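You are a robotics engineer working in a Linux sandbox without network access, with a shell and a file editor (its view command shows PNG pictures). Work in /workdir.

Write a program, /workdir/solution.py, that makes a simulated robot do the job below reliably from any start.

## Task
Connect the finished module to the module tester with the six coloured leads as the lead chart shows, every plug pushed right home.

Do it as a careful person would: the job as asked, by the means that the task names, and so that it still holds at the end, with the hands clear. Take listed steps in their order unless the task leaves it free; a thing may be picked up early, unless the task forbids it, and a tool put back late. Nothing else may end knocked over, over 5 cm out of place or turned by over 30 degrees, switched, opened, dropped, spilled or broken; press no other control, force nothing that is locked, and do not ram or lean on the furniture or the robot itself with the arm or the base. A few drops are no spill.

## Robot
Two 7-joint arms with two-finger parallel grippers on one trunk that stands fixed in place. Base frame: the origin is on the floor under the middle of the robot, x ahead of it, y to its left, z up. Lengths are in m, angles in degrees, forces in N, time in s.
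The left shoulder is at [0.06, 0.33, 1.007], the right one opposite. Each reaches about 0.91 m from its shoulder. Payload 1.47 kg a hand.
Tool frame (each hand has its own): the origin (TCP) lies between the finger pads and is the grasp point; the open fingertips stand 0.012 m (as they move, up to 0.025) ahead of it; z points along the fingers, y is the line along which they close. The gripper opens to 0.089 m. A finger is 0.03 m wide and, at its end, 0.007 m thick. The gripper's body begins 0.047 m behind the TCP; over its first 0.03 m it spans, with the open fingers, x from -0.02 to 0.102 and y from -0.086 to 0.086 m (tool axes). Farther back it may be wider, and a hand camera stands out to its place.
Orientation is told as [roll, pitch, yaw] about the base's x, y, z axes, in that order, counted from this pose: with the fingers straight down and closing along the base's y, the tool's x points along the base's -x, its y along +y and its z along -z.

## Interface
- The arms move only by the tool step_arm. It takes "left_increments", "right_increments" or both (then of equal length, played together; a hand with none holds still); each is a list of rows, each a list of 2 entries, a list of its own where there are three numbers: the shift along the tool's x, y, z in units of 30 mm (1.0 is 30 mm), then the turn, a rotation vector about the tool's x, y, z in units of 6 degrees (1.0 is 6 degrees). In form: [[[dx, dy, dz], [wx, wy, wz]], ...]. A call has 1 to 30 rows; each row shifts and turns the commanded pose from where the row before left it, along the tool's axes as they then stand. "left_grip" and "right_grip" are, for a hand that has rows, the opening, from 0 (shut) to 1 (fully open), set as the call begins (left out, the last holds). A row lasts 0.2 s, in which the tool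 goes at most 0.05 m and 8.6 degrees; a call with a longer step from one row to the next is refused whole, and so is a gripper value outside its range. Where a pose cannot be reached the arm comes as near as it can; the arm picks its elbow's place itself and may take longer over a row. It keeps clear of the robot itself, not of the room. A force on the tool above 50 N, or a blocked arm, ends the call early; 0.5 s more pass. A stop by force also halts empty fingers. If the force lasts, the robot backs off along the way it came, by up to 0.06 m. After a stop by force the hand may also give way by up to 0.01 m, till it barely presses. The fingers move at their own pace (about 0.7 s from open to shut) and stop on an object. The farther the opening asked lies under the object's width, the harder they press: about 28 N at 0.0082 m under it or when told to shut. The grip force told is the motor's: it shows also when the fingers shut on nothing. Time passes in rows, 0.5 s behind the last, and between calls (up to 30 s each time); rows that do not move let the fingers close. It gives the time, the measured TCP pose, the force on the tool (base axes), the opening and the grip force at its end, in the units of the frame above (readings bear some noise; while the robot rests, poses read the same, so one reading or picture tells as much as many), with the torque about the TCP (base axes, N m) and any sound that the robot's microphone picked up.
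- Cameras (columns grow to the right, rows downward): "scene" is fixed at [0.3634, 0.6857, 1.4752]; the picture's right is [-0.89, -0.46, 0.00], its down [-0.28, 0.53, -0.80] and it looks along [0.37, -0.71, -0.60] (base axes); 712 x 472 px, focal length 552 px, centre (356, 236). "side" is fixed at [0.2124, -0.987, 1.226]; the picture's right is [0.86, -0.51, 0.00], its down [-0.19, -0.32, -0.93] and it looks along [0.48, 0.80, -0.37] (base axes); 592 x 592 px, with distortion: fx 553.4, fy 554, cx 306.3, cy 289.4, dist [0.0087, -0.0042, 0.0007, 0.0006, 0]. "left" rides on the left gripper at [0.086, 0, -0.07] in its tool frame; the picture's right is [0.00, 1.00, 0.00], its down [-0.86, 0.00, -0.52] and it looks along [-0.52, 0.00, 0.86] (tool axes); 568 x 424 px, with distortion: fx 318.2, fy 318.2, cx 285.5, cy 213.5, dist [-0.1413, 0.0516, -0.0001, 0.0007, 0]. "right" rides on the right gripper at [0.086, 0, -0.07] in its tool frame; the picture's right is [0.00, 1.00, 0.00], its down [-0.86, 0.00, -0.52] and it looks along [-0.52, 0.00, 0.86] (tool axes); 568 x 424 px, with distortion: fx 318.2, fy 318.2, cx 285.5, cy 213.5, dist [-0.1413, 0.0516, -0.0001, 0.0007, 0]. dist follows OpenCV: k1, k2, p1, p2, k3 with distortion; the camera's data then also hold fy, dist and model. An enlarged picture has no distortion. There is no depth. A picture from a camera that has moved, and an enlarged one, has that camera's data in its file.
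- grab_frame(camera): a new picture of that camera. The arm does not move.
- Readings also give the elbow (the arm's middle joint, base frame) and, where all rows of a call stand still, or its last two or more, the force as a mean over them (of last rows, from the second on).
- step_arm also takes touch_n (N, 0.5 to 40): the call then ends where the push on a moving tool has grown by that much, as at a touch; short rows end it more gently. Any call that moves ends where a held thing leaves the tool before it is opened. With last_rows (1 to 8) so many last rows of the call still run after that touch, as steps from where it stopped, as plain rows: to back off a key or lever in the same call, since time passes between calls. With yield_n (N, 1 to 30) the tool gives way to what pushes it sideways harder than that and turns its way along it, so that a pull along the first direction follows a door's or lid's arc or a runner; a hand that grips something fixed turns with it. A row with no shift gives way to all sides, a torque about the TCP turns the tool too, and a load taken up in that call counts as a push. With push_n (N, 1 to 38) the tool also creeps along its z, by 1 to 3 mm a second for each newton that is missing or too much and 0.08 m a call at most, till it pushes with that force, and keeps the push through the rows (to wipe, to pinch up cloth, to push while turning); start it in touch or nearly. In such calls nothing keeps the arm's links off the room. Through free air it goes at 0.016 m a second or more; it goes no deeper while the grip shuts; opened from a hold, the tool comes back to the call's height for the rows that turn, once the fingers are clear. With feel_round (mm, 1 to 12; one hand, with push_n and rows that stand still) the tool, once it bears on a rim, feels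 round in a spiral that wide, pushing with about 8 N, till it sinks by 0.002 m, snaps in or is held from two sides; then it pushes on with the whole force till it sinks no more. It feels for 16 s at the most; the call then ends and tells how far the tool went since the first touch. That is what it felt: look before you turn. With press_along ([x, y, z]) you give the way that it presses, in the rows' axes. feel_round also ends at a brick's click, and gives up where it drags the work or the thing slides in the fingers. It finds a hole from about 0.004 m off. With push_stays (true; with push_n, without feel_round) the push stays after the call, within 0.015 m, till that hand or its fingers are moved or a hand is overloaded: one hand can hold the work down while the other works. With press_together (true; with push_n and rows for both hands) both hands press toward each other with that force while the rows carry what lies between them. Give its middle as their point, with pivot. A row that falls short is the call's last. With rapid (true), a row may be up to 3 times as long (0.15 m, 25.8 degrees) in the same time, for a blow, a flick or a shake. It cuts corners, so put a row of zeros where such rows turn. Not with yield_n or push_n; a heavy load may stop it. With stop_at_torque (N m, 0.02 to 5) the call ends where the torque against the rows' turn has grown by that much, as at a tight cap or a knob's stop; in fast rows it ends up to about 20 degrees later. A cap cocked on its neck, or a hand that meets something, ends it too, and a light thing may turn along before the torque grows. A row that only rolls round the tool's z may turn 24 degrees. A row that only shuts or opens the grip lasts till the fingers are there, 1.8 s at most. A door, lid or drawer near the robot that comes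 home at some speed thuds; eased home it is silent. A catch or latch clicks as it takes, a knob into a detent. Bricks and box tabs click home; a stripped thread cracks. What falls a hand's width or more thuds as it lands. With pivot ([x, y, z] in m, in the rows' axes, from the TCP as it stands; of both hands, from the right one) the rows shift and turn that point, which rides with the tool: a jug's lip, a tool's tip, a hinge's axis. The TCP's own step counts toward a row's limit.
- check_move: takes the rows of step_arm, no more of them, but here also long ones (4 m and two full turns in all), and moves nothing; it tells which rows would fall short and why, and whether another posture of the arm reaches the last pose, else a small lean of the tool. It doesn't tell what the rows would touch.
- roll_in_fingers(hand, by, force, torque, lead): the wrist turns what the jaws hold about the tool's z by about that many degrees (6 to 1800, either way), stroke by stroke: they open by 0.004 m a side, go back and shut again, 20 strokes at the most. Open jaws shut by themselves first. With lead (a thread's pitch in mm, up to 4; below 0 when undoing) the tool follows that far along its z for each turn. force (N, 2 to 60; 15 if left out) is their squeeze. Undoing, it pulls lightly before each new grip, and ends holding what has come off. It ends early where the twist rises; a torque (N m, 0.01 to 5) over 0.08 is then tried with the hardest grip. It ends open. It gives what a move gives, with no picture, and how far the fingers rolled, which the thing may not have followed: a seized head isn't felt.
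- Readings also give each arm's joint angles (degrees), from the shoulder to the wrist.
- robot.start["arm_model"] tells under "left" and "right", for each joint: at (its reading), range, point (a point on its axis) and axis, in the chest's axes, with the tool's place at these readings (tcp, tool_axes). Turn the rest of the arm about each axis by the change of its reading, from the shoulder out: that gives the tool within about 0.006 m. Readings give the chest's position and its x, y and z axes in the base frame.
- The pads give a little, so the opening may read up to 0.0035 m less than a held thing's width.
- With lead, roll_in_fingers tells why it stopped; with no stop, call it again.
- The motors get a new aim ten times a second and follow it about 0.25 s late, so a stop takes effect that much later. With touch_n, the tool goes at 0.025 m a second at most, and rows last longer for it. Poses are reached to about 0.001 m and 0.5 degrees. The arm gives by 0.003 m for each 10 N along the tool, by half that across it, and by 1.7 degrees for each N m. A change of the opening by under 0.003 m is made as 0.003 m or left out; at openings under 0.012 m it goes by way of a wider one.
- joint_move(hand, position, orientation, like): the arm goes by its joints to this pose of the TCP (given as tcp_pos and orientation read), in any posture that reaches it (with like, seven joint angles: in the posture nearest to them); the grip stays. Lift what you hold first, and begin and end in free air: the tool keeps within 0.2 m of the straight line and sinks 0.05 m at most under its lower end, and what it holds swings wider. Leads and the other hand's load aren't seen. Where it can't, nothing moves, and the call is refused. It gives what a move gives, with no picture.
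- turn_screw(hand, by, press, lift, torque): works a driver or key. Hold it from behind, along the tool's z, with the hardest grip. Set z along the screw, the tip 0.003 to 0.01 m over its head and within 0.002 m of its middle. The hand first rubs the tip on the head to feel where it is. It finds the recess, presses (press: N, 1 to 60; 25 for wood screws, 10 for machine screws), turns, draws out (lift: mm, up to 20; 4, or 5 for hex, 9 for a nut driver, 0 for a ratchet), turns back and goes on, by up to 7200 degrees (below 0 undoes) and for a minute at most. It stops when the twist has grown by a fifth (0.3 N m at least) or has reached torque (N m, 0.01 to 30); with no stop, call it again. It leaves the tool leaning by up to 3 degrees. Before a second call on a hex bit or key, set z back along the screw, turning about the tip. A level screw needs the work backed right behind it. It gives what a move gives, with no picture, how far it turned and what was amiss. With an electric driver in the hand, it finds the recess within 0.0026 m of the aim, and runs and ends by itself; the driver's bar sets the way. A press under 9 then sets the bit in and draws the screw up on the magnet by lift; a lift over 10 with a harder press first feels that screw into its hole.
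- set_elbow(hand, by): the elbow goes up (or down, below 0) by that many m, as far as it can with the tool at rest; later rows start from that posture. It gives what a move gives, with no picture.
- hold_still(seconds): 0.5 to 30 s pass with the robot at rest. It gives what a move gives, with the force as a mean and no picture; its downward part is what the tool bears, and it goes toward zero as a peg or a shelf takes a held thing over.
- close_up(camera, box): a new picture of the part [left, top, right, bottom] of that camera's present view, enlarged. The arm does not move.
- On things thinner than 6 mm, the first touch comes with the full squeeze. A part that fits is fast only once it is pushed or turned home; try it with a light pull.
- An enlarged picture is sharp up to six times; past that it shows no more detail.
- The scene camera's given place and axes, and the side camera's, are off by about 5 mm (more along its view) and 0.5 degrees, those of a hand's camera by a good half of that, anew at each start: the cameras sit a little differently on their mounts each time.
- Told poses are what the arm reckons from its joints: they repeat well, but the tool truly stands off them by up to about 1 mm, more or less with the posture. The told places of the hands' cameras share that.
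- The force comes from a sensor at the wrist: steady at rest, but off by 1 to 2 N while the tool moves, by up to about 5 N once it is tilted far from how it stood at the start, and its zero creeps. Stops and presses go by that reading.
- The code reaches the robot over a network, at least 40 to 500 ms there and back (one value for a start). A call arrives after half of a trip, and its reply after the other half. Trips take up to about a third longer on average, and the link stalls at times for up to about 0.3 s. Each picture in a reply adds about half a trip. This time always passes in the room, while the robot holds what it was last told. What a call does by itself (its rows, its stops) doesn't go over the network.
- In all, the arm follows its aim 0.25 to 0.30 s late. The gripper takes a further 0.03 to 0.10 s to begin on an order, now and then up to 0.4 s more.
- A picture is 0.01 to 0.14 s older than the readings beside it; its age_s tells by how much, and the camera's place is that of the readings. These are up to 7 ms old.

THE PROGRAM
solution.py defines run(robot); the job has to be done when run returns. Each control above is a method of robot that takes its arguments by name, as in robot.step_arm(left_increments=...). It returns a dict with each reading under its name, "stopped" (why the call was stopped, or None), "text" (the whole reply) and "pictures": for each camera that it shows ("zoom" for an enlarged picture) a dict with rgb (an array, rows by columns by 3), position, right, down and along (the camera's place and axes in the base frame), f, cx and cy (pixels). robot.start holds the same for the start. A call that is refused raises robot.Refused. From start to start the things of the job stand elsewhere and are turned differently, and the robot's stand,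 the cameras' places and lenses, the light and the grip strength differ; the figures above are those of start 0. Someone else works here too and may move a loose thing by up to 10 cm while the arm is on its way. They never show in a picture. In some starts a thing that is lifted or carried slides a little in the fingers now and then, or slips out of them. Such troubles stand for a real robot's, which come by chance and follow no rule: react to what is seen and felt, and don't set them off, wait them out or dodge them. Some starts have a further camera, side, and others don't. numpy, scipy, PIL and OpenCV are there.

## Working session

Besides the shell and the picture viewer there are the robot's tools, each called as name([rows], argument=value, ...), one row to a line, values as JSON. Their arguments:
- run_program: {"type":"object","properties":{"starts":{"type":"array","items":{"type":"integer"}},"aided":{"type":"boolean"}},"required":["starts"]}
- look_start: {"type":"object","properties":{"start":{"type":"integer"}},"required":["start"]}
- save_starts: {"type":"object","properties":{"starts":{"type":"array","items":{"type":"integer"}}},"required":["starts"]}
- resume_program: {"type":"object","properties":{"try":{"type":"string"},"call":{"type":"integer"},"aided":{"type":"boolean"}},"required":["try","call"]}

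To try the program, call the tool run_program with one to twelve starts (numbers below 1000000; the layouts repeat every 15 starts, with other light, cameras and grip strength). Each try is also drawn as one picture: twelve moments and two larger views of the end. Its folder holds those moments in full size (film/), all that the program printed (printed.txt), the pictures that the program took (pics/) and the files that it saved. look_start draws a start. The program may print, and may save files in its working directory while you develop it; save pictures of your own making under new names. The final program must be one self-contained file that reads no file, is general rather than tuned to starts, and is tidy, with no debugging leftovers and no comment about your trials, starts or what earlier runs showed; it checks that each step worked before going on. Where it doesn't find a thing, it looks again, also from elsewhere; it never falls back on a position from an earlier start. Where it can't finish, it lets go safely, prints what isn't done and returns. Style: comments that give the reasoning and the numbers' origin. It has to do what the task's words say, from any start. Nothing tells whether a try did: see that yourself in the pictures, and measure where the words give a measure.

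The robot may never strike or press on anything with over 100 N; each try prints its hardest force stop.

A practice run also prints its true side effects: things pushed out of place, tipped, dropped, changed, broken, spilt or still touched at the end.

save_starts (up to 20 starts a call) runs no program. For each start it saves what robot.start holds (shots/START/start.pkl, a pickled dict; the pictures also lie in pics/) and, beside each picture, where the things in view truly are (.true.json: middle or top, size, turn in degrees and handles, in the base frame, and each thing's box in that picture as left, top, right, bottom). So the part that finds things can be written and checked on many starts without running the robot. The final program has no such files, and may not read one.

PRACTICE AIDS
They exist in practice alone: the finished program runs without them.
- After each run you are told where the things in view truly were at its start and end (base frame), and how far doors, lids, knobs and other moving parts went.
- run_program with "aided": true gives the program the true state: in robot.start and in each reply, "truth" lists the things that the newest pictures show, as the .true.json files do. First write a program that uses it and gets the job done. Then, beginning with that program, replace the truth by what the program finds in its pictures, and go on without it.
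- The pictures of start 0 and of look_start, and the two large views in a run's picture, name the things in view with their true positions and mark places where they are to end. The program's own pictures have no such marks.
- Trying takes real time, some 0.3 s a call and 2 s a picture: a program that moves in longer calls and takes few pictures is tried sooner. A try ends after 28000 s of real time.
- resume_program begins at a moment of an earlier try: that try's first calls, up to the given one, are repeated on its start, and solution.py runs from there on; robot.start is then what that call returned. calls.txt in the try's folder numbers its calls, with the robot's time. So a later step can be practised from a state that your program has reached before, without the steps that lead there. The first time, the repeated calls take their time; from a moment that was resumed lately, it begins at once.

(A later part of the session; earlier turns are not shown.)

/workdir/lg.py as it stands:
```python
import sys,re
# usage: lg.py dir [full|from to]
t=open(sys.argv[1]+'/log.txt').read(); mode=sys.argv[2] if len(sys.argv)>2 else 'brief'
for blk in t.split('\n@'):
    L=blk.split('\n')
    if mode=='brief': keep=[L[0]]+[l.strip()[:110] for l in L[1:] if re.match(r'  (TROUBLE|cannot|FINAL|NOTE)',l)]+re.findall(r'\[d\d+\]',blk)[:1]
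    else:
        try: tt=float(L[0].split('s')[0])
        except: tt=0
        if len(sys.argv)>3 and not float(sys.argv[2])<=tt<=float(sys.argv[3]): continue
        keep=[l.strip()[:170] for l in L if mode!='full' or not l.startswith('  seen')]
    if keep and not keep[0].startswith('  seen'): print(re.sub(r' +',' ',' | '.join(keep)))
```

```bash
cd /workdir; ls -ld --time-style=full-iso runs/01[6-9]*; for d in runs/016* runs/017*; do ls -l --time-style=full-iso $d | sed -n '2,4p'; python lg.py $d | cut -c1-240; done
```

```text
drwxr-xr-x 4 agent agent 12288 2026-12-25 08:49:31.175509458 +0000 runs/016_start6
drwxr-xr-x 4 agent agent 12288 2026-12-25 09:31:18.855396841 +0000 runs/017_start13
-rw-r--r-- 1 agent agent   17489 1970-01-01 00:00:00.000000000 +0000 calls.txt
-rw-r--r-- 1 agent agent   51138 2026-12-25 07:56:09.514149373 +0000 d001_hover_black.jpg
-rw-r--r-- 1 agent agent 1437045 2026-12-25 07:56:09.485737796 +0000 d001_hover_black.pkl
96s black [-0.13 0.076] 59 -> module left rear fwd 4 0 | TROUBLE the black plug needs another grip | [d1]
110s black [-0.082 0.049] -111 -> (array([-0.054, 0.189]), 17, 115) left body back -10 0 | [d2]
162s white [-0.142 -0.071] 85 -> module left rear fwd 4 0 | [d3]
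227s white [-0.065 -0.072] -18 -> tester right rear fwd 4 0 | [d7]
286s black [-0.149 0.097] -98 -> (array([-0.099, 0.007]), -21, 34) left body back -10 0 | [d11]
335s black [-0.099 0.007] -28 -> tester left rear fwd 4 0 | NOTE go_to [ 0.664 -0.003 0.866 0.208 4.4 0.1 ] [ 0.665 -0.004 0.904 60.056 0. 0. ] [175.5, -79 | NOTE park (0, 0, 0) [ 0.665 -0.001 0.876 0.768 4.6 -0.399] [175.1, -78.7, -88.6, 6
448s black [-0.122 0.105] 58 -> module left rear fwd 4 0 | [d17]
516s green [ 0.113 -0.298] 0 -> (array([-0.099, -0.119]), 24, 34) right body back -20 -20 | [d21]
577s green [ 0.029 -0.346] -6 -> tester right rear fwd 4 0 | [d22]
650s green [-0.097 -0.101] 18 -> module left rear fwd 4 0 | [d26]
720s yellow [0.047 0.324] -1 -> (array([-0.036, 0.07 ]), -24, 14) left rear fwd 4 0 | [d30]
776s yellow [-0.017 0.365] 46 -> module left rear fwd 4 0 | [d31]
840s yellow [-0.041 0.078] 4 -> tester left rear fwd 16 0 | NOTE box tester [-0.013 -0.196 0. ] 0.0 | [d35]
957s blue [0.153 0.359] 37 -> (array([-0.036, 0.077]), -24, 4) left cone back -10 12 | TROUBLE the blue plug was not gripped cleanly | [d40]
994s blue [0.154 0.359] 37 -> (array([-0.036, 0.077]), -24, 4) left cone fwd 10 -12 | TROUBLE the blue plug was not gripped cleanly | [d41]
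1019s blue [0.15 0.364] 37 -> (array([-0.036, 0.077]), -24, 4) left cone back -10 12 | TROUBLE the blue plug was not gripped cleanly | [d42]
1057s blue [0.149 0.365] 37 -> (array([-0.036, 0.077]), -24, 4) left cone fwd 10 -12 | TROUBLE the blue plug was not gripped cleanly | [d43]
1080s blue [0.146 0.369] 37 -> (array([-0.046, 0.07 ]), -24, 4) left body back -30 0 | [d44]
1152s blue [0.04 0.355] 82 -> (array([-0.053, 0.35 ]), 24, 31) left body back 0 0 | NOTE heard thud 1201.0 | [d45]
1212s blue [-0.018 0.282] 53 -> (array([-0.068, 0.315]), 24, 31) left body back -30 7 | [d46]
1265s blue [-0.068 0.313] 66 -> module left rear fwd 4 0 | [d47]
1327s blue [-0.045 0.084] 12 -> tester left rear fwd 4 0 | [d51]
1396s red [ 0.207 -0.409] -35 -> (array([-0.099, -0.014]), 24, 0) right body back -50 -7 | [d55]
1472s red [-0.004 -0.315] -61 -> tester right rear fwd 4 7 | [d56]
1547s red [-0.103 -0.016] 36 -> module left rear fwd 4 0 | TROUBLE the red plug sits badly in the fingers | [d60]
1589s red [-0.126 -0.03 ] 41 -> module left rear fwd 4 0 | [d62]
0s inspect | NOTE box module [ 0.01 -0.283 0. ] 0.0 | NOTE box tester [ 0.076 -0.208 0. ] 0.0 | [d66]
-rw-r--r-- 1 agent agent   15414 1970-01-01 00:00:00.000000000 +0000 calls.txt
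-rw-r--r-- 1 agent agent   53736 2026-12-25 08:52:58.098426490 +0000 d001_hover_black.jpg
-rw-r--r-- 1 agent agent 1437045 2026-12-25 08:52:58.071169130 +0000 d001_hover_black.pkl
110s black [-0.108 0.062] -64 -> module right rear fwd 16 0 | [d1]
183s black [-0.159 0.035] -57 -> (array([-0.077, 0.126]), -14, 84) right body back -10 0 | [d5]
238s white [-0.107 -0.098] 63 -> (array([-0.072, -0.028]), 13, 42) right body back -10 0 | [d6]
290s white [-0.07 -0.028] 15 -> module right rear fwd 4 0 | [d7]
357s white [-0.048 -0.12 ] -18 -> tester right rear fwd 4 0 | [d11]
424s black [-0.074 0.125] -17 -> tester right rear fwd 4 0 | [d15]
502s green [ 0.079 -0.287] 3 -> (array([-0.074, 0.084]), 24, 30) right body back -20 -26 | [d19]
572s green [-0.049 -0.232] -52 -> tester right rear fwd 16 0 | [d20]
639s green [-0.073 0.082] 30 -> module right rear fwd 4 0 | [d24]
709s yellow [0.009 0.307] 28 -> (array([-0.052, 0.077]), -24, 14) left body fwd 0 -16 | [d28]
768s yellow [-0.054 0.336] 41 -> module left rear fwd 4 0 | [d29]
864s yellow [-0.046 0.097] 5 -> (array([-0.051, 0. ]), -16, 28) right cone back -10 0 | TROUBLE the yellow plug needs another grip | [d33]
890s yellow [-0.046 0.095] 10 -> (array([-0.051, 0. ]), -16, 28) right cone fwd 0 0 | [d34]
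936s yellow [-0.047 -0.001] -21 -> tester right rear fwd 4 7 | [d35]
1011s blue [0.198 0.397] -2 -> (array([-0.052, 0.077]), -24, 4) left body back -50 0 | [d39]
1088s blue [0.021 0.357] 37 -> module left rear fwd 4 0 | [d40]
1168s blue [-0.046 0.078] -26 -> (array([-0.051, 0. ]), -24, 22) right body fwd -10 20 | TROUBLE the blue plug needs another grip | [d44]
1182s blue [-0.052 0.078] -14 -> (array([-0.051, 0. ]), -24, 23) right cone fwd 0 0 | [d45]
1228s blue [-0.047 -0.002] -31 -> tester right rear fwd 4 7 | [d46]
1301s red [ 0.105 -0.407] 19 -> (array([-0.051, 0. ]), 24, 14) right body back -20 0 | [d50]
1378s red [-0.014 -0.304] -48 -> (array([-0.075, -0.266]), -24, 46) right body back 10 0 | [d51]
1435s red [-0.075 -0.267] -35 -> tester right rear fwd 4 0 | [d52]
1506s red [-0.06 0.008] 47 -> module left rear fwd 4 -7 | [d56]
0s inspect | NOTE box module [-0.095 0.149 0. ] 0.0 | NOTE box tester [-0.001 -0.041 0. ] 0.1 | [d60]
```

```bash
cd /workdir && ls && wc -l src/*.py && cat mk.sh && cat src/a_base.py
```

```text
at.py
dev.py
dv.py
lay.py
lay2.py
layouts.pkl
lg.py
lib0.py
mk.sh
mont.py
old
pics
runs
shots
solution.py
src
start0
t1.py
t10.py
t11.py
t12.py
t13.py
t2.py
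t3.py
t4.py
t5.py
t6.py
t7.py
t8.py
t9.py
top.py
v
  249 src/a_base.py
  144 src/b_boxes.py
  287 src/c_plugs.py
  237 src/d_plan.py
  642 src/e_job.py
   20 src/t_survey.py
   49 src/z_debug.py
 1628 total
cat src/a_base.py src/b_boxes.py src/c_plugs.py src/d_plan.py src/e_job.py src/z_debug.py > solution.py; python -m pyflakes solution.py 2>/dev/null; python -c "import solution"
"""Connect the battery module to the module tester with the six test leads."""
from collections import Counter
from contextlib import suppress
from functools import cached_property
from itertools import chain, islice, permutations, product

import cv2
import numpy as np
from scipy.optimize import least_squares
from scipy.spatial.transform import Rotation

# The lead chart: colour -> (module socket, tester socket).
CHART = {"black": ("B-", "COM"), "blue": ("B1", "V1"), "green": ("B2", "V2"),
         "yellow": ("B3", "V3"), "red": ("B+", "V4"), "white": ("NTC", "TEMP")}
# The socket labels as printed on the two fronts, from left to right.
LABELS = {"module": ("B-", "B1", "B2", "B3", "B+", "NTC"),
          "tester": ("TEMP", "COM", "V1", "V2", "V3", "V4")}

# Sizes of the equipment (m), measured in calibrated close pictures.
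PITCH = 0.038            # from socket to socket
SOCKET_HEIGHT = 0.045    # socket axis over the bench
LID = {"module": 0.04, "tester": 0.047}      # the top's front edge over the socket axis
RING_RADIUS, HOLE_RADIUS = 0.009, 0.0025
PLUG_RADIUS = 0.0075
BODY_HALF = 0.015        # the plug's body is 30 mm long; its middle is the plug's origin
PIN_TIP = 0.031          # the pin stands 16 mm out of the body

CELL = 0.001             # of the maps that show things from above
WIDE_OPEN = 0.089
UP = np.array([0.0, 0.0, 1.0])
FINGERS_DOWN = np.diag([-1.0, 1.0, -1.0])


class Trouble(Exception):
    """A step did not work; whoever catches this looks again or gives up."""


class Stuck(Trouble):
    """Nothing was found that could be done, so doing the same again will hardly help."""


def heading(yaw):
    return np.array([np.cos(np.radians(yaw)), np.sin(np.radians(yaw)), 0.0])


def bearing(vector):
    return np.degrees(np.arctan2(vector[1], vector[0]))


def wrap(angle, middle=0.0):
    return (angle - middle + 180.0) % 360.0 - 180.0 + middle


def pose(position, yaw, tilt, lean=0.0):
    """A hand pose. Yaw is not wrapped, so it also tells which way round the wrist is wound.

    At a positive tilt the fingers point along the yaw's heading and the camera trails low; lean
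    turns the hand about that heading.
    """
    return np.array([*position, yaw, tilt, lean])


def axes_of(hand_pose):
    yaw, tilt, lean = hand_pose[3:]
    return Rotation.from_euler("ZXY", [yaw, lean, -tilt], degrees=True).as_matrix() @ FINGERS_DOWN


def pose_from(position, turn, near_yaw):
    """The hand pose that is turned so from the one with the fingers straight down."""
    yaw, lean, pitch = turn.as_euler("ZXY", degrees=True)
    return pose(position, wrap(yaw, near_yaw), -pitch, lean)


def shifted(hand_pose, shift):
    return hand_pose + np.r_[shift, 0.0, 0.0, 0.0]


class View:
    """One picture with its camera, corrected by the camera's offset on its mount."""

    def __init__(self, picture, offset, bench_tint=None):
        self.rgb, self.bench_tint = picture["rgb"].astype(np.float32), bench_tint
        told = Rotation.from_matrix(np.column_stack([picture[k] for k in ("right", "down", "along")]))
        self.at = picture["position"] + told.apply(offset[:3])
        self.axes = (told * Rotation.from_rotvec(offset[3:])).as_matrix()
        self.focal = np.array([picture["f"], picture.get("fy", picture["f"])])
        self.centre = np.array([picture["cx"], picture["cy"]])
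        self.dist = np.array(picture.get("dist", np.zeros(5)), float)

    def project(self, points):
        """Pixels of points; what lies behind the camera or far outside its view lands off the picture."""
        local = (np.asarray(points) - self.at) @ self.axes
        x, y = np.moveaxis(local[..., :2] / np.maximum(local[..., 2:], 1e-4), -1, 0)
        k1, k2, p1, p2, k3 = self.dist
        r2 = np.minimum(x * x + y * y, 2.0)
        radial = 1 + r2 * (k1 + r2 * (k2 + r2 * k3))
        bent = np.stack([x * radial + 2 * p1 * x * y + p2 * (r2 + 2 * x * x),
                         y * radial + 2 * p2 * x * y + p1 * (r2 + 2 * y * y)], -1)
        return np.clip(bent * self.focal + self.centre, -5000, 5000)

    def sample(self, pixels, image=None):
        image = self.rgb if image is None else image
        return cv2.remap(image, np.float32(pixels), None, cv2.INTER_LINEAR)

    @cached_property
    def colours(self):
        return colour_maps(self)

    @cached_property
    def soft(self):
        """The picture for finding edges: the root evens out light and shade, and hue counts
        threefold, since shadows have edges but no hue."""
        soft = np.sqrt(cv2.GaussianBlur(self.rgb, (0, 0), 1.2))
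        return soft + 2 * (soft - soft.mean(-1, keepdims=True))


class Arm:
    """One arm, with the pose it was last sent to and the calibration of its camera."""

    # Elbow up, clear of the bench, wrist wound so that it can turn freely toward the middle.
    PARK_JOINTS = [-17, -13, 0, 125, 0, 68, -137]

    def __init__(self, robot, name):
        self.robot, self.name = robot, name
        self.side = 1 if name == "left" else -1
        self.shoulder = np.array(robot.start["chest position"]) + robot.start["arm_model"][name]["point"][0]
        self.park_pose = pose([0.45, 0.45 * self.side, 1.0], 60 * self.side, 0)
        self.camera_offset = np.zeros(6)
        self.bench_tint = None                     # as this arm's camera sees it
        self.reply = robot.start
        self.aim = self.measured(0.0)
        self.parked = False
        self.strained = False                      # a move was stopped by a force that could have shifted a box
        self.first_picture = robot.start["pictures"][name]
        self.mount = {key: (self.first_picture[key] - self.aim[:3] * (key == "position")) @ axes_of(self.aim)
                      for key in ("position", "right", "down", "along")}

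    def read(self, what):
        return self.reply[f"{self.name}_{what}"]

    def measured(self, near_yaw):
        turn = Rotation.from_euler("xyz", self.read("orientation"), degrees=True)
        return pose_from(self.read("tcp_pos"), turn, near_yaw)

    def trace(self, path, step, turn):
        """The poses, one a row, from the present aim through the path's corners."""
        poses = [self.aim]
        for corner in path:
            change = corner - poses[-1]
            count = max(np.linalg.norm(change[:3]) / step, np.linalg.norm(change[3:]) / turn, 1)
            poses += list(np.linspace(poses[-1], corner, int(np.ceil(count)) + 1)[1:])
        return poses

    @staticmethod
    def rows(poses):
        """Rows for step_arm: shifts in units of 30 mm, turns in units of 6 degrees."""
        rows = []
        for a, b in zip(poses, poses[1:]):
            turn = Rotation.from_matrix(axes_of(a).T @ axes_of(b)).as_rotvec(degrees=True)
            rows.append([((b - a)[:3] @ axes_of(a) / 0.03).tolist(), (turn / 6).tolist()])
        return rows

    def reaches(self, hand_pose):
        """A quick test from the link lengths: the wrist lies 0.247 m behind the TCP and 0.076 m off
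        the tool's axis, and gets 0.64 m from the shoulder."""
        fingers = axes_of(hand_pose)[:, 2]
        wrist = hand_pose[:3] - 0.247 * fingers - self.shoulder
        along = wrist @ fingers
        return np.hypot(along, np.linalg.norm(wrist - along * fingers) - 0.076) < 0.637

    def drawn_in(self, hand_pose):
        """The pose, moved toward the shoulder as far as is needed to bring it within reach."""
        inward = -heading(bearing(hand_pose[:3] - self.shoulder))
        nearer = (shifted(hand_pose, step * inward) for step in np.arange(0, 0.3, 0.01))
        return next(filter(self.reaches, nearer), hand_pose)

    def wound(self, yaw, position):
        """This yaw as the wrist reaches it from the park posture. Its end stop lies some 30 degrees
        to the inside of the line from the shoulder."""
        return wrap(yaw, bearing(position - self.shoulder) + 152 * self.side)

    def can_follow(self, path):
        rows = self.rows(self.trace(path, 0.6, 40.0))
        try:
            return "every row is in reach" in self.robot.check_move(**{f"{self.name}_increments": rows})["text"]
        except self.robot.Refused:
            return False

    def send(self, poses, **options):
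        """One call of step_arm. Later rows count from the pose then read, so errors do not add up."""
        self.parked = False
        try:
            self.reply = self.robot.step_arm(**{f"{self.name}_increments": self.rows([self.aim, *poses])}, **options)
        except self.robot.Refused as refusal:
            raise Trouble(f"the {self.name} arm refused a move: {refusal}")
        self.aim = self.measured((self.aim[3] + poses[-1][3]) / 2)
        self.strained |= bool(self.reply["stopped"]) and "push_n" not in options and options.get("touch_n", 50) > 5

    def go(self, *path, step=0.04, opening=None, settle=0, **options):
        """Follow the path, then rest for so many rows. Tells whether the whole of it was run."""
        poses = self.trace([*path, *[path[-1]] * settle], step, 7.0)
        if opening is not None:
            options[f"{self.name}_grip"] = opening / WIDE_OPEN
        while len(poses) > 1:
            self.send(poses[1:31], **options)
            # The arm gives 3 mm for each 10 N, so only a larger miss means that it fell short.
            give = 0.005 + 0.0004 * np.linalg.norm(self.read("ft_force"))
            miss = self.aim - poses[:31][-1]
            if self.reply["stopped"] or np.linalg.norm(miss[:3]) > give or np.abs(miss[3:]).max() > 3:
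                return False
            poses = self.trace(poses[31:], 1.001 * step, 7.01)
        return True

    def must_go(self, *path, **options):
        if not self.go(*path, **options):
            raise Trouble(f"the {self.name} arm did not get there ({self.reply['stopped'] or 'out of reach'})")

    def grip(self, opening):
        self.go(self.aim, opening=opening)
        return self.read("width")

    def reset_posture(self):
        """From a place well clear of the bench: go by the joints to the known park posture."""
        try:
            self.reply = self.robot.joint_move(hand=self.name, position=self.park_pose[:3].tolist(),
                                               orientation=[0, 0, float(self.park_pose[3])], like=self.PARK_JOINTS)
        except self.robot.Refused as refusal:
            raise Trouble(f"the {self.name} arm cannot be parked: {refusal}")
        self.aim = self.measured(self.park_pose[3])
        self.parked = True

    def picture(self, box=None):
        if box is None:
            return self.robot.grab_frame(camera=self.name)["pictures"][self.name]
        return self.robot.close_up(camera=self.name, box=box)["pictures"]["zoom"]

    def look(self):
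        return View(self.picture(), self.camera_offset, self.bench_tint)

    def look_at(self, point, radius):
        """An enlarged picture of what lies within radius of a point."""
        axes = axes_of(self.aim)
        camera = View({**self.first_picture, **{key: axes @ self.mount[key] for key in ("right", "down", "along")},
                       "position": self.aim[:3] + axes @ self.mount["position"]}, self.camera_offset)
        size = np.array(camera.rgb.shape[1::-1])
        half = min(radius * camera.focal[0] / np.linalg.norm(point - camera.at), size[1] / 2 - 1)
        middle = np.clip(camera.project(point), half, size - half)
        box = np.r_[middle - half, middle + half].astype(int).tolist()
        return View(self.picture(box), self.camera_offset, self.bench_tint)
```

```bash
cd /workdir && cat src/b_boxes.py
```

```text
# ---------------------------------------------------------------- the module and the tester

class Box:
    """The module or the tester: the middle of its socket row and the way into its sockets."""

    def __init__(self, kind, middle, yaw):
        self.kind, self.middle, self.yaw = kind, np.asarray(middle), yaw
        self.inward, self.left = heading(yaw), heading(yaw + 90)
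        self.sockets = self.middle + np.outer((2.5 - np.arange(6)) * PITCH, self.left)

    def socket(self, label):
        return self.sockets[LABELS[self.kind].index(label)]


def disc(radius, size, cell):
    """A disc with a soft rim, in a square of 2 * size + 1 cells."""
    distance = np.hypot(*np.mgrid[-size:size + 1, -size:size + 1]) * cell
    return np.float32(np.clip((radius - distance) / cell + 0.5, 0, 1))


def peak_offset(before, at, after):
    """Where the parabola through three samples has its top, in samples."""
    return np.clip(0.5 * (after - before) / np.maximum(2 * at - before - after, 1e-9), -1, 1)


def find_rings(view, middle, left, half_width, half_height, cell, reach=0.012, least=0.7):
    """Socket rings in the picture, as points on the upright plane through middle.

    The picture is redrawn on that plane, where each socket is a pale round ring about a dark
    hole. The lowest of the three colour channels makes both fronts dark.
    """
    across, up = np.meshgrid(np.arange(-half_width, half_width, cell), np.arange(-half_height, half_height, cell))
    plane = middle + across[..., None] * left + up[..., None] * UP
    flat = view.sample(view.project(plane)).min(2)
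    size = round(reach / cell)
    ring = cv2.GaussianBlur(disc(RING_RADIUS, size, cell) - disc(HOLE_RADIUS, size, cell), (0, 0), 1.0)
    match = cv2.matchTemplate(flat, ring, cv2.TM_CCOEFF_NORMED)
    peaks = (match > least) & (match == cv2.dilate(match, np.ones((size, size), np.uint8)))
    found = []
    for row, column in np.argwhere(peaks[1:-1, 1:-1]) + 1:
        found.append(plane[row + size, column + size]
                     + cell * peak_offset(*match[row, column - 1:column + 2]) * left
                     + cell * peak_offset(*match[row - 1:row + 2, column]) * UP)
    return np.array(found).reshape(-1, 3)


def spot_box(view, kind, distance):
    """A first estimate of a box from one picture, supposing its front about so far ahead."""
    rings = find_rings(view, np.array([view.at[0] + distance, view.at[1], view.at[2] - 0.15]),
                       heading(90), 0.4, 0.1, 0.001, least=0.6)
    # The row is level: put the rings at one height, and let the known pitch give the scale.
    rays = rings - view.at
    level = rays / -rays[:, 2:]
    ends = [(a, b) for a in level for b in level if a[1] > b[1]]
    # Shortest first: every second ring of the two boxes together also makes an even row.
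    for first, last in sorted(ends, key=lambda pair: np.linalg.norm(pair[0] - pair[1])):
        drop = 5 * PITCH / np.linalg.norm(first - last)
        row = np.linspace(first, last, 6)
        misses = np.linalg.norm(row[:, None] - level, axis=2).min(1) * drop
        box = Box(kind, view.at + row.mean(0) * drop, bearing(first - last) - 90)
        if misses.max() > 0.005 or abs(box.yaw) > 40:
            continue
        between = view.sample(view.project((box.sockets[1:] + box.sockets[:-1])[None] / 2))[0]
        orange = between[:, 0] > 2 * between[:, 2]
        if np.all(orange == (kind == "module")):       # the module's front is orange, the tester's slate
            return box
    return None


def adjust(box, sightings):
    """Fit the box and the camera's offset on its mount to rings seen from several sides.

    Weights: rings are found to about 0.2 pixels, a told pose is good to about 0.3 mm and 0.06
    degrees, and the camera sits within about 3 mm and 0.3 degrees of its told place.
    """
    def misfit(x):
        sockets = Box(box.kind, x[:3], np.degrees(x[3])).sockets
        parts = [x[4:7] / 0.003, x[7:10] / 0.005]
        for (picture, which, pixels), own in zip(sightings, x[10:].reshape(-1, 6)):
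            error = (View(picture, x[4:10] + own).project(sockets[which]) - pixels).ravel() / 0.2
            parts += [error / (1 + (error / 3) ** 2) ** 0.25, own[:3] / 0.0003, own[3:] / 0.001]
        return np.concatenate(parts)

    start = np.r_[box.middle, np.radians(box.yaw), np.zeros(6 + 6 * len(sightings))]
    fit = least_squares(misfit, start, x_scale=0.001)
    if np.sqrt(np.mean(fit.fun ** 2)) > 2:
        raise Trouble(f"the pictures of the {box.kind} do not agree")
    return Box(box.kind, fit.x[:3], np.degrees(fit.x[3])), fit.x[4:10]


def measure_box(arm, kind):
    """Find a box with this arm's camera, then measure it closely and calibrate the camera on it."""
    box = None
    for x, across, height in ((0.50, 0.12, 0.93), (0.46, 0.26, 0.95), (0.46, 0.0, 0.95), (0.53, 0.16, 0.91)):
        arm.must_go(pose([x, across * arm.side, height], 0, 32), opening=WIDE_OPEN, settle=2)
        view = arm.look()
        box = spot_box(view, kind, 0.31) or spot_box(view, kind, 0.25) or spot_box(view, kind, 0.38)
        if box:
            break
    else:
        raise Trouble(f"the {kind} was not found")
    # Turning the hand about the row shows where the camera sits on it; the row stays in the
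    # part of the picture that the fingers leave free.
    sightings = []
    for turn, tilt, back, over in ((0, 30, 0.09, 0.06), (25, 18, 0.06, 0.08), (50, 25, 0.10, 0.085), (5, 5, 0.05, 0.10)):
        yaw = box.yaw + turn * arm.side
        arm.must_go(pose(box.middle - back * heading(yaw) + over * UP, yaw, tilt), settle=3)
        picture = arm.picture()
        view = View(picture, np.zeros(6))
        rings = find_rings(view, box.middle, box.left, 0.13, 0.03, 0.0005, least=0.85)
        gaps = np.linalg.norm(rings[:, None] - box.sockets, axis=2)
        seen, which = np.nonzero(gaps < 0.012)
        if len(seen) >= 3:
            sightings.append((picture, which, view.project(rings[seen])))
    if len(sightings) < 3:
        raise Trouble(f"the {kind}'s sockets were not seen from close by")
    box, arm.camera_offset = adjust(box, sightings)
    return box


def lid_map(view, box, margin=0.0):
    """The strip of labels along the front of the box's top, and so much about it, as seen from above."""
    inward, across = np.meshgrid(np.arange(0.003 - margin, 0.0345 + margin, CELL),
                                 np.arange(-0.114 - margin, 0.1145 + margin, CELL), indexing="ij")
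    plane = box.middle + inward[..., None] * box.inward + across[..., None] * box.left + LID[box.kind] * UP
    return cv2.GaussianBlur(view.sample(view.project(plane)).mean(-1), (0, 0), 0.8)


def follow_box(view, box, labels):
    """The box as it stands now, found by the map of its labels that was made when it was measured."""
    for turns, margin in ((np.arange(-30, 31, 1.5), 0.1), (np.arange(-1.5, 1.51, 0.1), 0.005)):
        found = []
        for turned in (Box(box.kind, box.middle, box.yaw + turn) for turn in turns):
            match = cv2.matchTemplate(lid_map(view, turned, margin), labels, cv2.TM_CCOEFF_NORMED)
            _, score, _, (column, row) = cv2.minMaxLoc(match[1:-1, 1:-1])
            inward = CELL * (row + 1 + peak_offset(*match[row:row + 3, column + 1])) - margin
            across = CELL * (column + 1 + peak_offset(*match[row + 1, column:column + 3])) - margin
            found.append((score, Box(box.kind, box.middle + inward * turned.inward + across * turned.left, turned.yaw)))
        score, box = max(found, key=lambda each: each[0])
    if score < 0.6:
        raise Trouble(f"the {box.kind} was not found again")
    return box
```

```bash
cd /workdir && cat src/c_plugs.py
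```

```text
# ---------------------------------------------------------------- seeing the plugs

# Tint (log red/green, log blue/green) of the leads, counted from the bench's brown so that a
# camera's colour cast drops out. Black and white share the tint of grey.
TINTS = {"blue": (-0.65, 0.79), "green": (-0.86, -0.35), "yellow": (0.03, -1.2), "red": (0.85, 0.12)}
GREY_TINT = (-0.14, 0.18)

# The plug's three convex parts, each as (place along the axis, radius): cone, body and pin.
PLUG_PARTS = (((-0.025, 0.0028), (-0.015, 0.0042)),
              ((-0.015, 0.0064), (-0.0141, 0.0074), (0.0145, 0.0074), (0.015, 0.0069)),
              ((0.015, 0.002), (0.028, 0.002), (0.030, 0.0014), (PIN_TIP, 0.0004)))


def ramp(value, low, high):
    return np.clip((value - low) / (high - low), 0, 1)


def tint_and_light(rgb):
    logs = np.log(rgb + 5)
    return logs[..., [0, 2]] - logs[..., 1:2], logs.mean(-1)


def colour_maps(view):
    """For the bench and for each lead colour, how much each pixel looks like it (0 to 1)."""
    tint, light = tint_and_light(cv2.GaussianBlur(view.rgb, (0, 0), 0.8))
    calm = tint_and_light(cv2.GaussianBlur(view.rgb, (0, 0), 1.5))[0] - view.bench_tint
    tint = tint - view.bench_tint
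    maps = {"bench": ramp(np.linalg.norm(calm, axis=-1), 0.15, 0.09)}
    for colour, own in TINTS.items():
        share = tint @ own / np.dot(own, own)
        aside = np.abs(tint @ (own[1], -own[0])) / np.dot(own, own)
        least = 0.4 if colour == "blue" else 0.25          # grey lies a quarter of the way to blue
        maps[colour] = ramp(share, least, least + 0.3) * ramp(aside / np.maximum(share, 0.01), 0.55, 0.35)
    # A shadow keeps the bench's tint, so it is not taken for black; light is judged against the bench nearby.
    weight = np.float32(maps["bench"]) + 1e-3
    size = (int(view.focal[0] / 5),) * 2                   # about 50 mm of the bench, enlarged or not
    lit, share = (cv2.blur(cv2.blur(image, size), size) for image in (weight * light, weight))
    light = light - lit / share
    grey = ramp(np.linalg.norm(calm - GREY_TINT, axis=-1), 0.20, 0.12)
    maps["black"] = grey * ramp(light, 0.1, -0.1)
    maps["white"] = grey * ramp(light, 0.1, 0.3)
    maps["dark"] = ramp(light, -0.35, -0.55)               # a black cord is too thin to show its tint from afar
    return {name: np.float32(image) for name, image in maps.items()}


class Plug:
    """A plug: the middle of its body, and the yaw and the rise (degrees) of the way its pin points."""

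    def __init__(self, colour, centre, yaw, rise=0.0):
        self.colour, self.centre, self.yaw, self.rise = colour, np.asarray(centre), yaw, rise
        self.axes = Rotation.from_euler("ZY", [yaw, -rise], degrees=True).as_matrix()
        self.along = self.axes[:, 0]
        self.tip = self.centre + PIN_TIP * self.along
        self.trust = 1.6         # what a plug that is clearly seen gets
        self.fresh = True        # nothing has been moved since it was seen

    def moved(self, by):
        """Shifted along, across and up its own axes, and turned in yaw and rise."""
        return Plug(self.colour, self.centre + self.axes @ by[:3], self.yaw + by[3], self.rise + by[4])

    def is_near(self, other, distance):
        return np.linalg.norm(self.centre - other.centre) < distance

    def place(self, points):
        return self.centre + points @ self.axes.T


def outline(view, plug):
    """Points on the plug's outline in this view (in the plug's axes), and their outward normals in pixels."""
    angles = np.linspace(0, 2 * np.pi, 32, endpoint=False)
    hulls = []
    for part in PLUG_PARTS:
        points = np.vstack([np.column_stack([np.full(32, s), r * np.cos(angles), r * np.sin(angles)])
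                            for s, r in part])
        pixels = np.float32(view.project(plug.place(points)))
        order = cv2.convexHull(pixels, returnPoints=False)[:, 0]
        hulls.append((points[order], pixels[order]))
    rim, normals, parts = [], [], []
    for part, (points, pixels) in enumerate(hulls):
        others = [other for _, other in hulls if other is not pixels]
        for a, b, p, q in zip(points, np.roll(points, -1, 0), pixels, np.roll(pixels, -1, 0)):
            normal = np.array([q[1] - p[1], p[0] - q[0]]) / np.linalg.norm(q - p)
            normal *= np.sign(normal @ (p - pixels.mean(0)))
            count = max(1, round(np.linalg.norm(b - a) / 0.0015))
            for share in (np.arange(count) + 0.5) / count:
                at = (p + share * (q - p)).tolist()
                if all(cv2.pointPolygonTest(other, at, True) < -2 for other in others):
                    rim.append(a + share * (b - a))
                    normals.append(normal)
                    parts.append(part)
    return np.array(rim), np.array(normals), np.array(parts)


def contrast(view, pixels, normals):
    """How much the colour changes across these pixels."""
    inside, outside = (view.sample(pixels + side * normals, view.soft) for side in (-2, 2))
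    return np.linalg.norm(inside - outside, axis=-1) / 2


def slide_plug(view, plug, alongs, acrosses):
    """Of all these shifts of the plug, the one whose outline meets most edges.

    The long sides look much the same at any shift, so the parts of the outline that face along
    the plug count most: the shoulders, the front and the pin's tip.
    """
    ahead = view.project(plug.tip) - view.project(plug.centre)
    shifts = np.array([(along, across, 0.0) for along in alongs for across in acrosses]) @ plug.axes.T
    rim, normals, _ = outline(view, plug)
    weights = np.abs(normals @ ahead) / np.linalg.norm(ahead) + 0.2
    pixels = view.project(plug.place(rim) + shifts[:, None])
    scores = np.sqrt(np.minimum(contrast(view, pixels, normals), 1.5)) @ weights
    return Plug(plug.colour, plug.centre + shifts[scores.argmax()], plug.yaw, plug.rise)


def find_edges(view, plug, span):
    """Seek the true edge within span (m) of each point of the plug's outline.

    A wide search follows the map of the plug's own colour, which other things' edges cannot
    mislead; the last, narrow one takes the sharpest change of any colour, and includes the pin.
    """
    rim, normals, parts = outline(view, plug)
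    scale = view.focal[0] / ((plug.centre - view.at) @ view.axes[:, 2])      # pixels a metre
    steps = np.linspace(-span, span, 41)
    pixels = view.project(plug.place(rim))
    lines = pixels[:, None] + steps[:, None] * scale * normals[:, None]
    if span > 0.0012:
        gap, own = max(0.0006 * scale, 1.0) * normals[:, None], view.colours[plug.colour]
        strength = (view.sample(lines - gap, own) - view.sample(lines + gap, own)) * (parts < 2)[:, None]
    else:
        strength = contrast(view, lines, normals[:, None])
    best = np.argmax(strength * (1 - 0.4 * (steps / span) ** 2), axis=1)
    each = np.arange(len(rim))
    weights = ramp(strength[each, best], 0.2, 0.6) * (best > 0) * (best < 40)
    return rim, normals / scale, lines[each, best], weights


def fit_plug(views, guess, spread, rough=True):
    """Fit the plug's outline to one or more pictures, from a rough guess or from within 1 mm.

    spread is how far off the guess may be: along, across, up (m), yaw and rise (degrees).
    Gives the plug and the share of its outline that lies on a true edge.
    """
    spread, change = np.array(spread), np.zeros(5)
    for span in (0.007, 0.005, 0.003, 0.002) * rough + (0.0009, 0.0009):
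        edges = [find_edges(view, guess.moved(change * spread), span) for view in views]
        weights = np.concatenate([each[3] for each in edges])

        def misses(x):
            plug = guess.moved(x * spread)
            return np.concatenate([((view.project(plug.place(rim)) - found) * normals).sum(1)
                                   for view, (rim, normals, found, _) in zip(views, edges)])

        def misfit(x):
            # Neighbouring points err together, hence the halved weight; stray edges count ever less.
            error = misses(x) / (span / 4)
            return np.r_[0.5 * weights * np.sign(error) * np.sqrt(np.log1p(error ** 2)), x]

        change = least_squares(misfit, change, max_nfev=12).x
    on_edge = (weights > 0.3) & (np.abs(misses(change)) < 0.0004)
    return guess.moved(change * spread), on_edge.mean()


def place_plug(views, expected, rough_plugs):
    """The best fit to close pictures, from several guesses: a cord may hold a plug's tail up or draw it down."""
    guesses = [p for p in rough_plugs if p.is_near(expected, 0.03)] or [expected]
    # A shiny pin and a cord can look alike, so where two looks disagree on the way round, try both.
    guesses += [Plug(p.colour, p.centre, p.yaw + 180) for p in guesses if p.along @ expected.along < 0]
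    fits = []
    for guess, (rise, raised) in product(guesses, ((0, 0), (-18, 0.005), (14, 0.002))):
        ray = (views[-1].at - guess.centre) / (views[-1].at - guess.centre)[2]
        guess = Plug(guess.colour, guess.centre + raised * ray, guess.yaw, rise)
        fits.append(fit_plug(views, guess, (0.005, 0.004, 0.002 * len(views), 10, 4 * len(views))))
    return max(fits, key=lambda fit: fit[1] - 0.002 * abs(fit[0].rise))


def place_held_plug(view, expected):
    """The best fit to a plug between the fingers, where it can only have slid or tipped.

    A plug that tips forward hides its pin and so fits rather well by chance: in doubt, not tipped.
    """
    fits = []
    for rise in range(-12, 13, 4):
        guess = slide_plug(view, expected.moved(np.array([0, 0, 0, 0, rise])),
                           np.arange(-0.008, 0.008, 0.0003), np.linspace(-0.0015, 0.0015, 7))
        fits.append(fit_plug([view], guess, (0.002, 0.0007, 0.001, 0.7, 3), rough=False))
    return max(fits, key=lambda fit: fit[1] - 0.012 * abs(fit[0].rise - expected.rise))


def filling(view, plug):
    """How much of the plug's body shows its colour."""
    along, across = np.meshgrid(np.linspace(-0.012, 0.012, 9), np.linspace(-0.004, 0.004, 5))
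    inside = np.stack([along, across, 0 * along], -1)
    return view.sample(view.project(plug.place(inside)), view.colours[plug.colour]).mean()


def patches(angle, *rectangles):
    """A kernel that averages over rectangles (from, to along; from, to across; mm) turned by angle."""
    x, y = np.mgrid[-46:47, -46:47]
    along, across = x * np.cos(angle) + y * np.sin(angle), y * np.cos(angle) - x * np.sin(angle)
    kernel = sum((a <= along) & (along <= b) & (c <= across) & (across <= d) for a, b, c, d in rectangles)
    return np.float32(kernel / kernel.sum())


class BenchMap:
    """A picture redrawn as the bench seen from above, at the height of middle."""

    def __init__(self, view, hidden, middle, half_size):
        steps = np.arange(-half_size, half_size, CELL)
        self.points = middle + np.stack([*np.meshgrid(steps, steps, indexing="ij"), np.zeros([len(steps)] * 2)], -1)
        pixels = view.project(self.points)
        # Beyond 60 degrees from straight down a plug is too far drawn out to be told by its shape.
        steep = np.linalg.norm(self.points - view.at, axis=-1) < 2 * (view.at[2] - middle[2])
        self.seen = view.sample(pixels, np.float32(~hidden)) * steep
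        # The grey floor and the bench's metal rim would pass for black and white: keep to the brown top.
        top = np.uint8(cv2.blur(view.sample(pixels, view.colours["bench"]) * self.seen, (9, 9)) > 0.8)
        if top.any():
            cv2.fillConvexPoly(top, cv2.convexHull(cv2.findNonZero(top)), 1)
        self.maps = {name: view.sample(pixels, image) * self.seen * (1 if name in TINTS or name == "bench" else top)
                     for name, image in view.colours.items()}

    def least_along(self, image, plug, first, last):
        """The least value of a map under a stretch of the plug's axis; 0 beyond the map's rim."""
        cells = (plug.centre + np.outer(np.linspace(first, last, 5), plug.along) - self.points[0, 0]) / CELL
        return cv2.remap(image, np.float32(cells[None, :, 1::-1]), None, cv2.INTER_NEAREST).min()

    def shows(self, plug):
        """Whether the whole of the plug's place, and the start of its cord, is in view."""
        return self.least_along(self.seen, plug, -0.035, 0.02) > 0.5

    def room_for(self, colour):
        """A map of the distance to the nearest lead of another colour; 0 where the bench is not in view."""
        dark = self.maps["dark"] * (colour != "black") * (cv2.dilate(self.maps[colour], np.ones((5, 5))) < 0.4)
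        others = np.uint8(np.max([dark, *(self.maps[other] for other in CHART if other != colour)], axis=0) > 0.4)
        others = cv2.morphologyEx(others, cv2.MORPH_OPEN, np.ones((2, 2), np.uint8))       # specks of grain
        return np.float32(cv2.distanceTransform(1 - others, cv2.DIST_L2, 3) * CELL * (self.seen > 0.5))

    def plugs(self, colour):
        """The plugs of one colour that lie here, each with its score; a clear one gets about 1.1.

        A plug is a patch of its colour as large as the body, with bench about it, that ends
        bluntly on the pin's side and runs on as a cord on the other.
        """
        own = self.maps[colour]
        solid = cv2.blur(own, (9, 9)) > 0.6                # cords are too thin to pass this
        cut = np.pad(np.stack([own, self.maps["bench"], self.seen]), ((0, 0), (46, 46), (46, 46)))
        solid &= cv2.blur(self.maps["bench"], (51, 51)) > 0.2
        rows, columns = np.nonzero(solid[::2, ::2])
        if len(rows) == 0:
            return []
        windows = np.lib.stride_tricks.sliding_window_view(cut, (93, 93), (1, 2))
        scores = []
        for first in range(0, len(rows), 200):
            near = windows[:, 2 * rows[first:first + 200], 2 * columns[first:first + 200]].reshape(3, -1, 93 * 93)
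            (body, left, right, nose, cord), (*_, bench), (shown, *_) = (
                np.moveaxis((layer @ kernels).reshape(len(layer), 36, -1), -1, 0)
                for layer, kernels in zip(near, (PLUG_KERNELS, BENCH_KERNELS, SEEN_KERNELS)))
            score = body - 0.3 * (left + right) - 0.7 * nose + 0.4 * np.minimum(cord, 0.4)
            scores.append(score * (body > 0.55) * (bench > 0.3) * (shown > 0.85))
        scores = np.vstack(scores)
        found = []
        for k in np.argsort(-scores.max(1)):
            centre = self.points[2 * rows[k], 2 * columns[k]]
            if scores[k].max() < 0.7:
                break
            if all(abs((centre - p.centre) @ p.axes[:, 1]) > 0.014 or abs((centre - p.centre) @ p.along) > 0.048
                   for _, p in found):
                found.append((scores[k].max(), Plug(colour, centre, wrap(10.0 * scores[k].argmax()))))
        return found

    def lies_over(self, upper, lower):
        """The area (cells) in which one lead's cord fills a gap in the other's."""
        top, under = (np.uint8(self.maps[colour] > 0.4) for colour in (upper, lower))
        bridged = cv2.morphologyEx(under, cv2.MORPH_CLOSE, np.uint8(disc(7, 7, 1) > 0.5))
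        return int((bridged & top & ~under).sum())


def kernels(*zones):
    """For each of 36 yaws, one flat averaging kernel a zone."""
    return np.column_stack([patches(np.radians(10 * k), *zone).ravel() for k in range(36) for zone in zones])


PLUG_KERNELS = kernels([(-14, 14, -6, 6)], [(-14, 14, 11, 16)], [(-14, 14, -16, -11)],
                       [(21, 30, -8, -4), (21, 30, 4, 8), (36, 44, -4, 4)], [(-44, -20, -4, 4)])
BENCH_KERNELS = kernels([(-25, 25, 12, 22), (-25, 25, -22, -12)])
SEEN_KERNELS = kernels([(-30, 25, -8, 8)])
```

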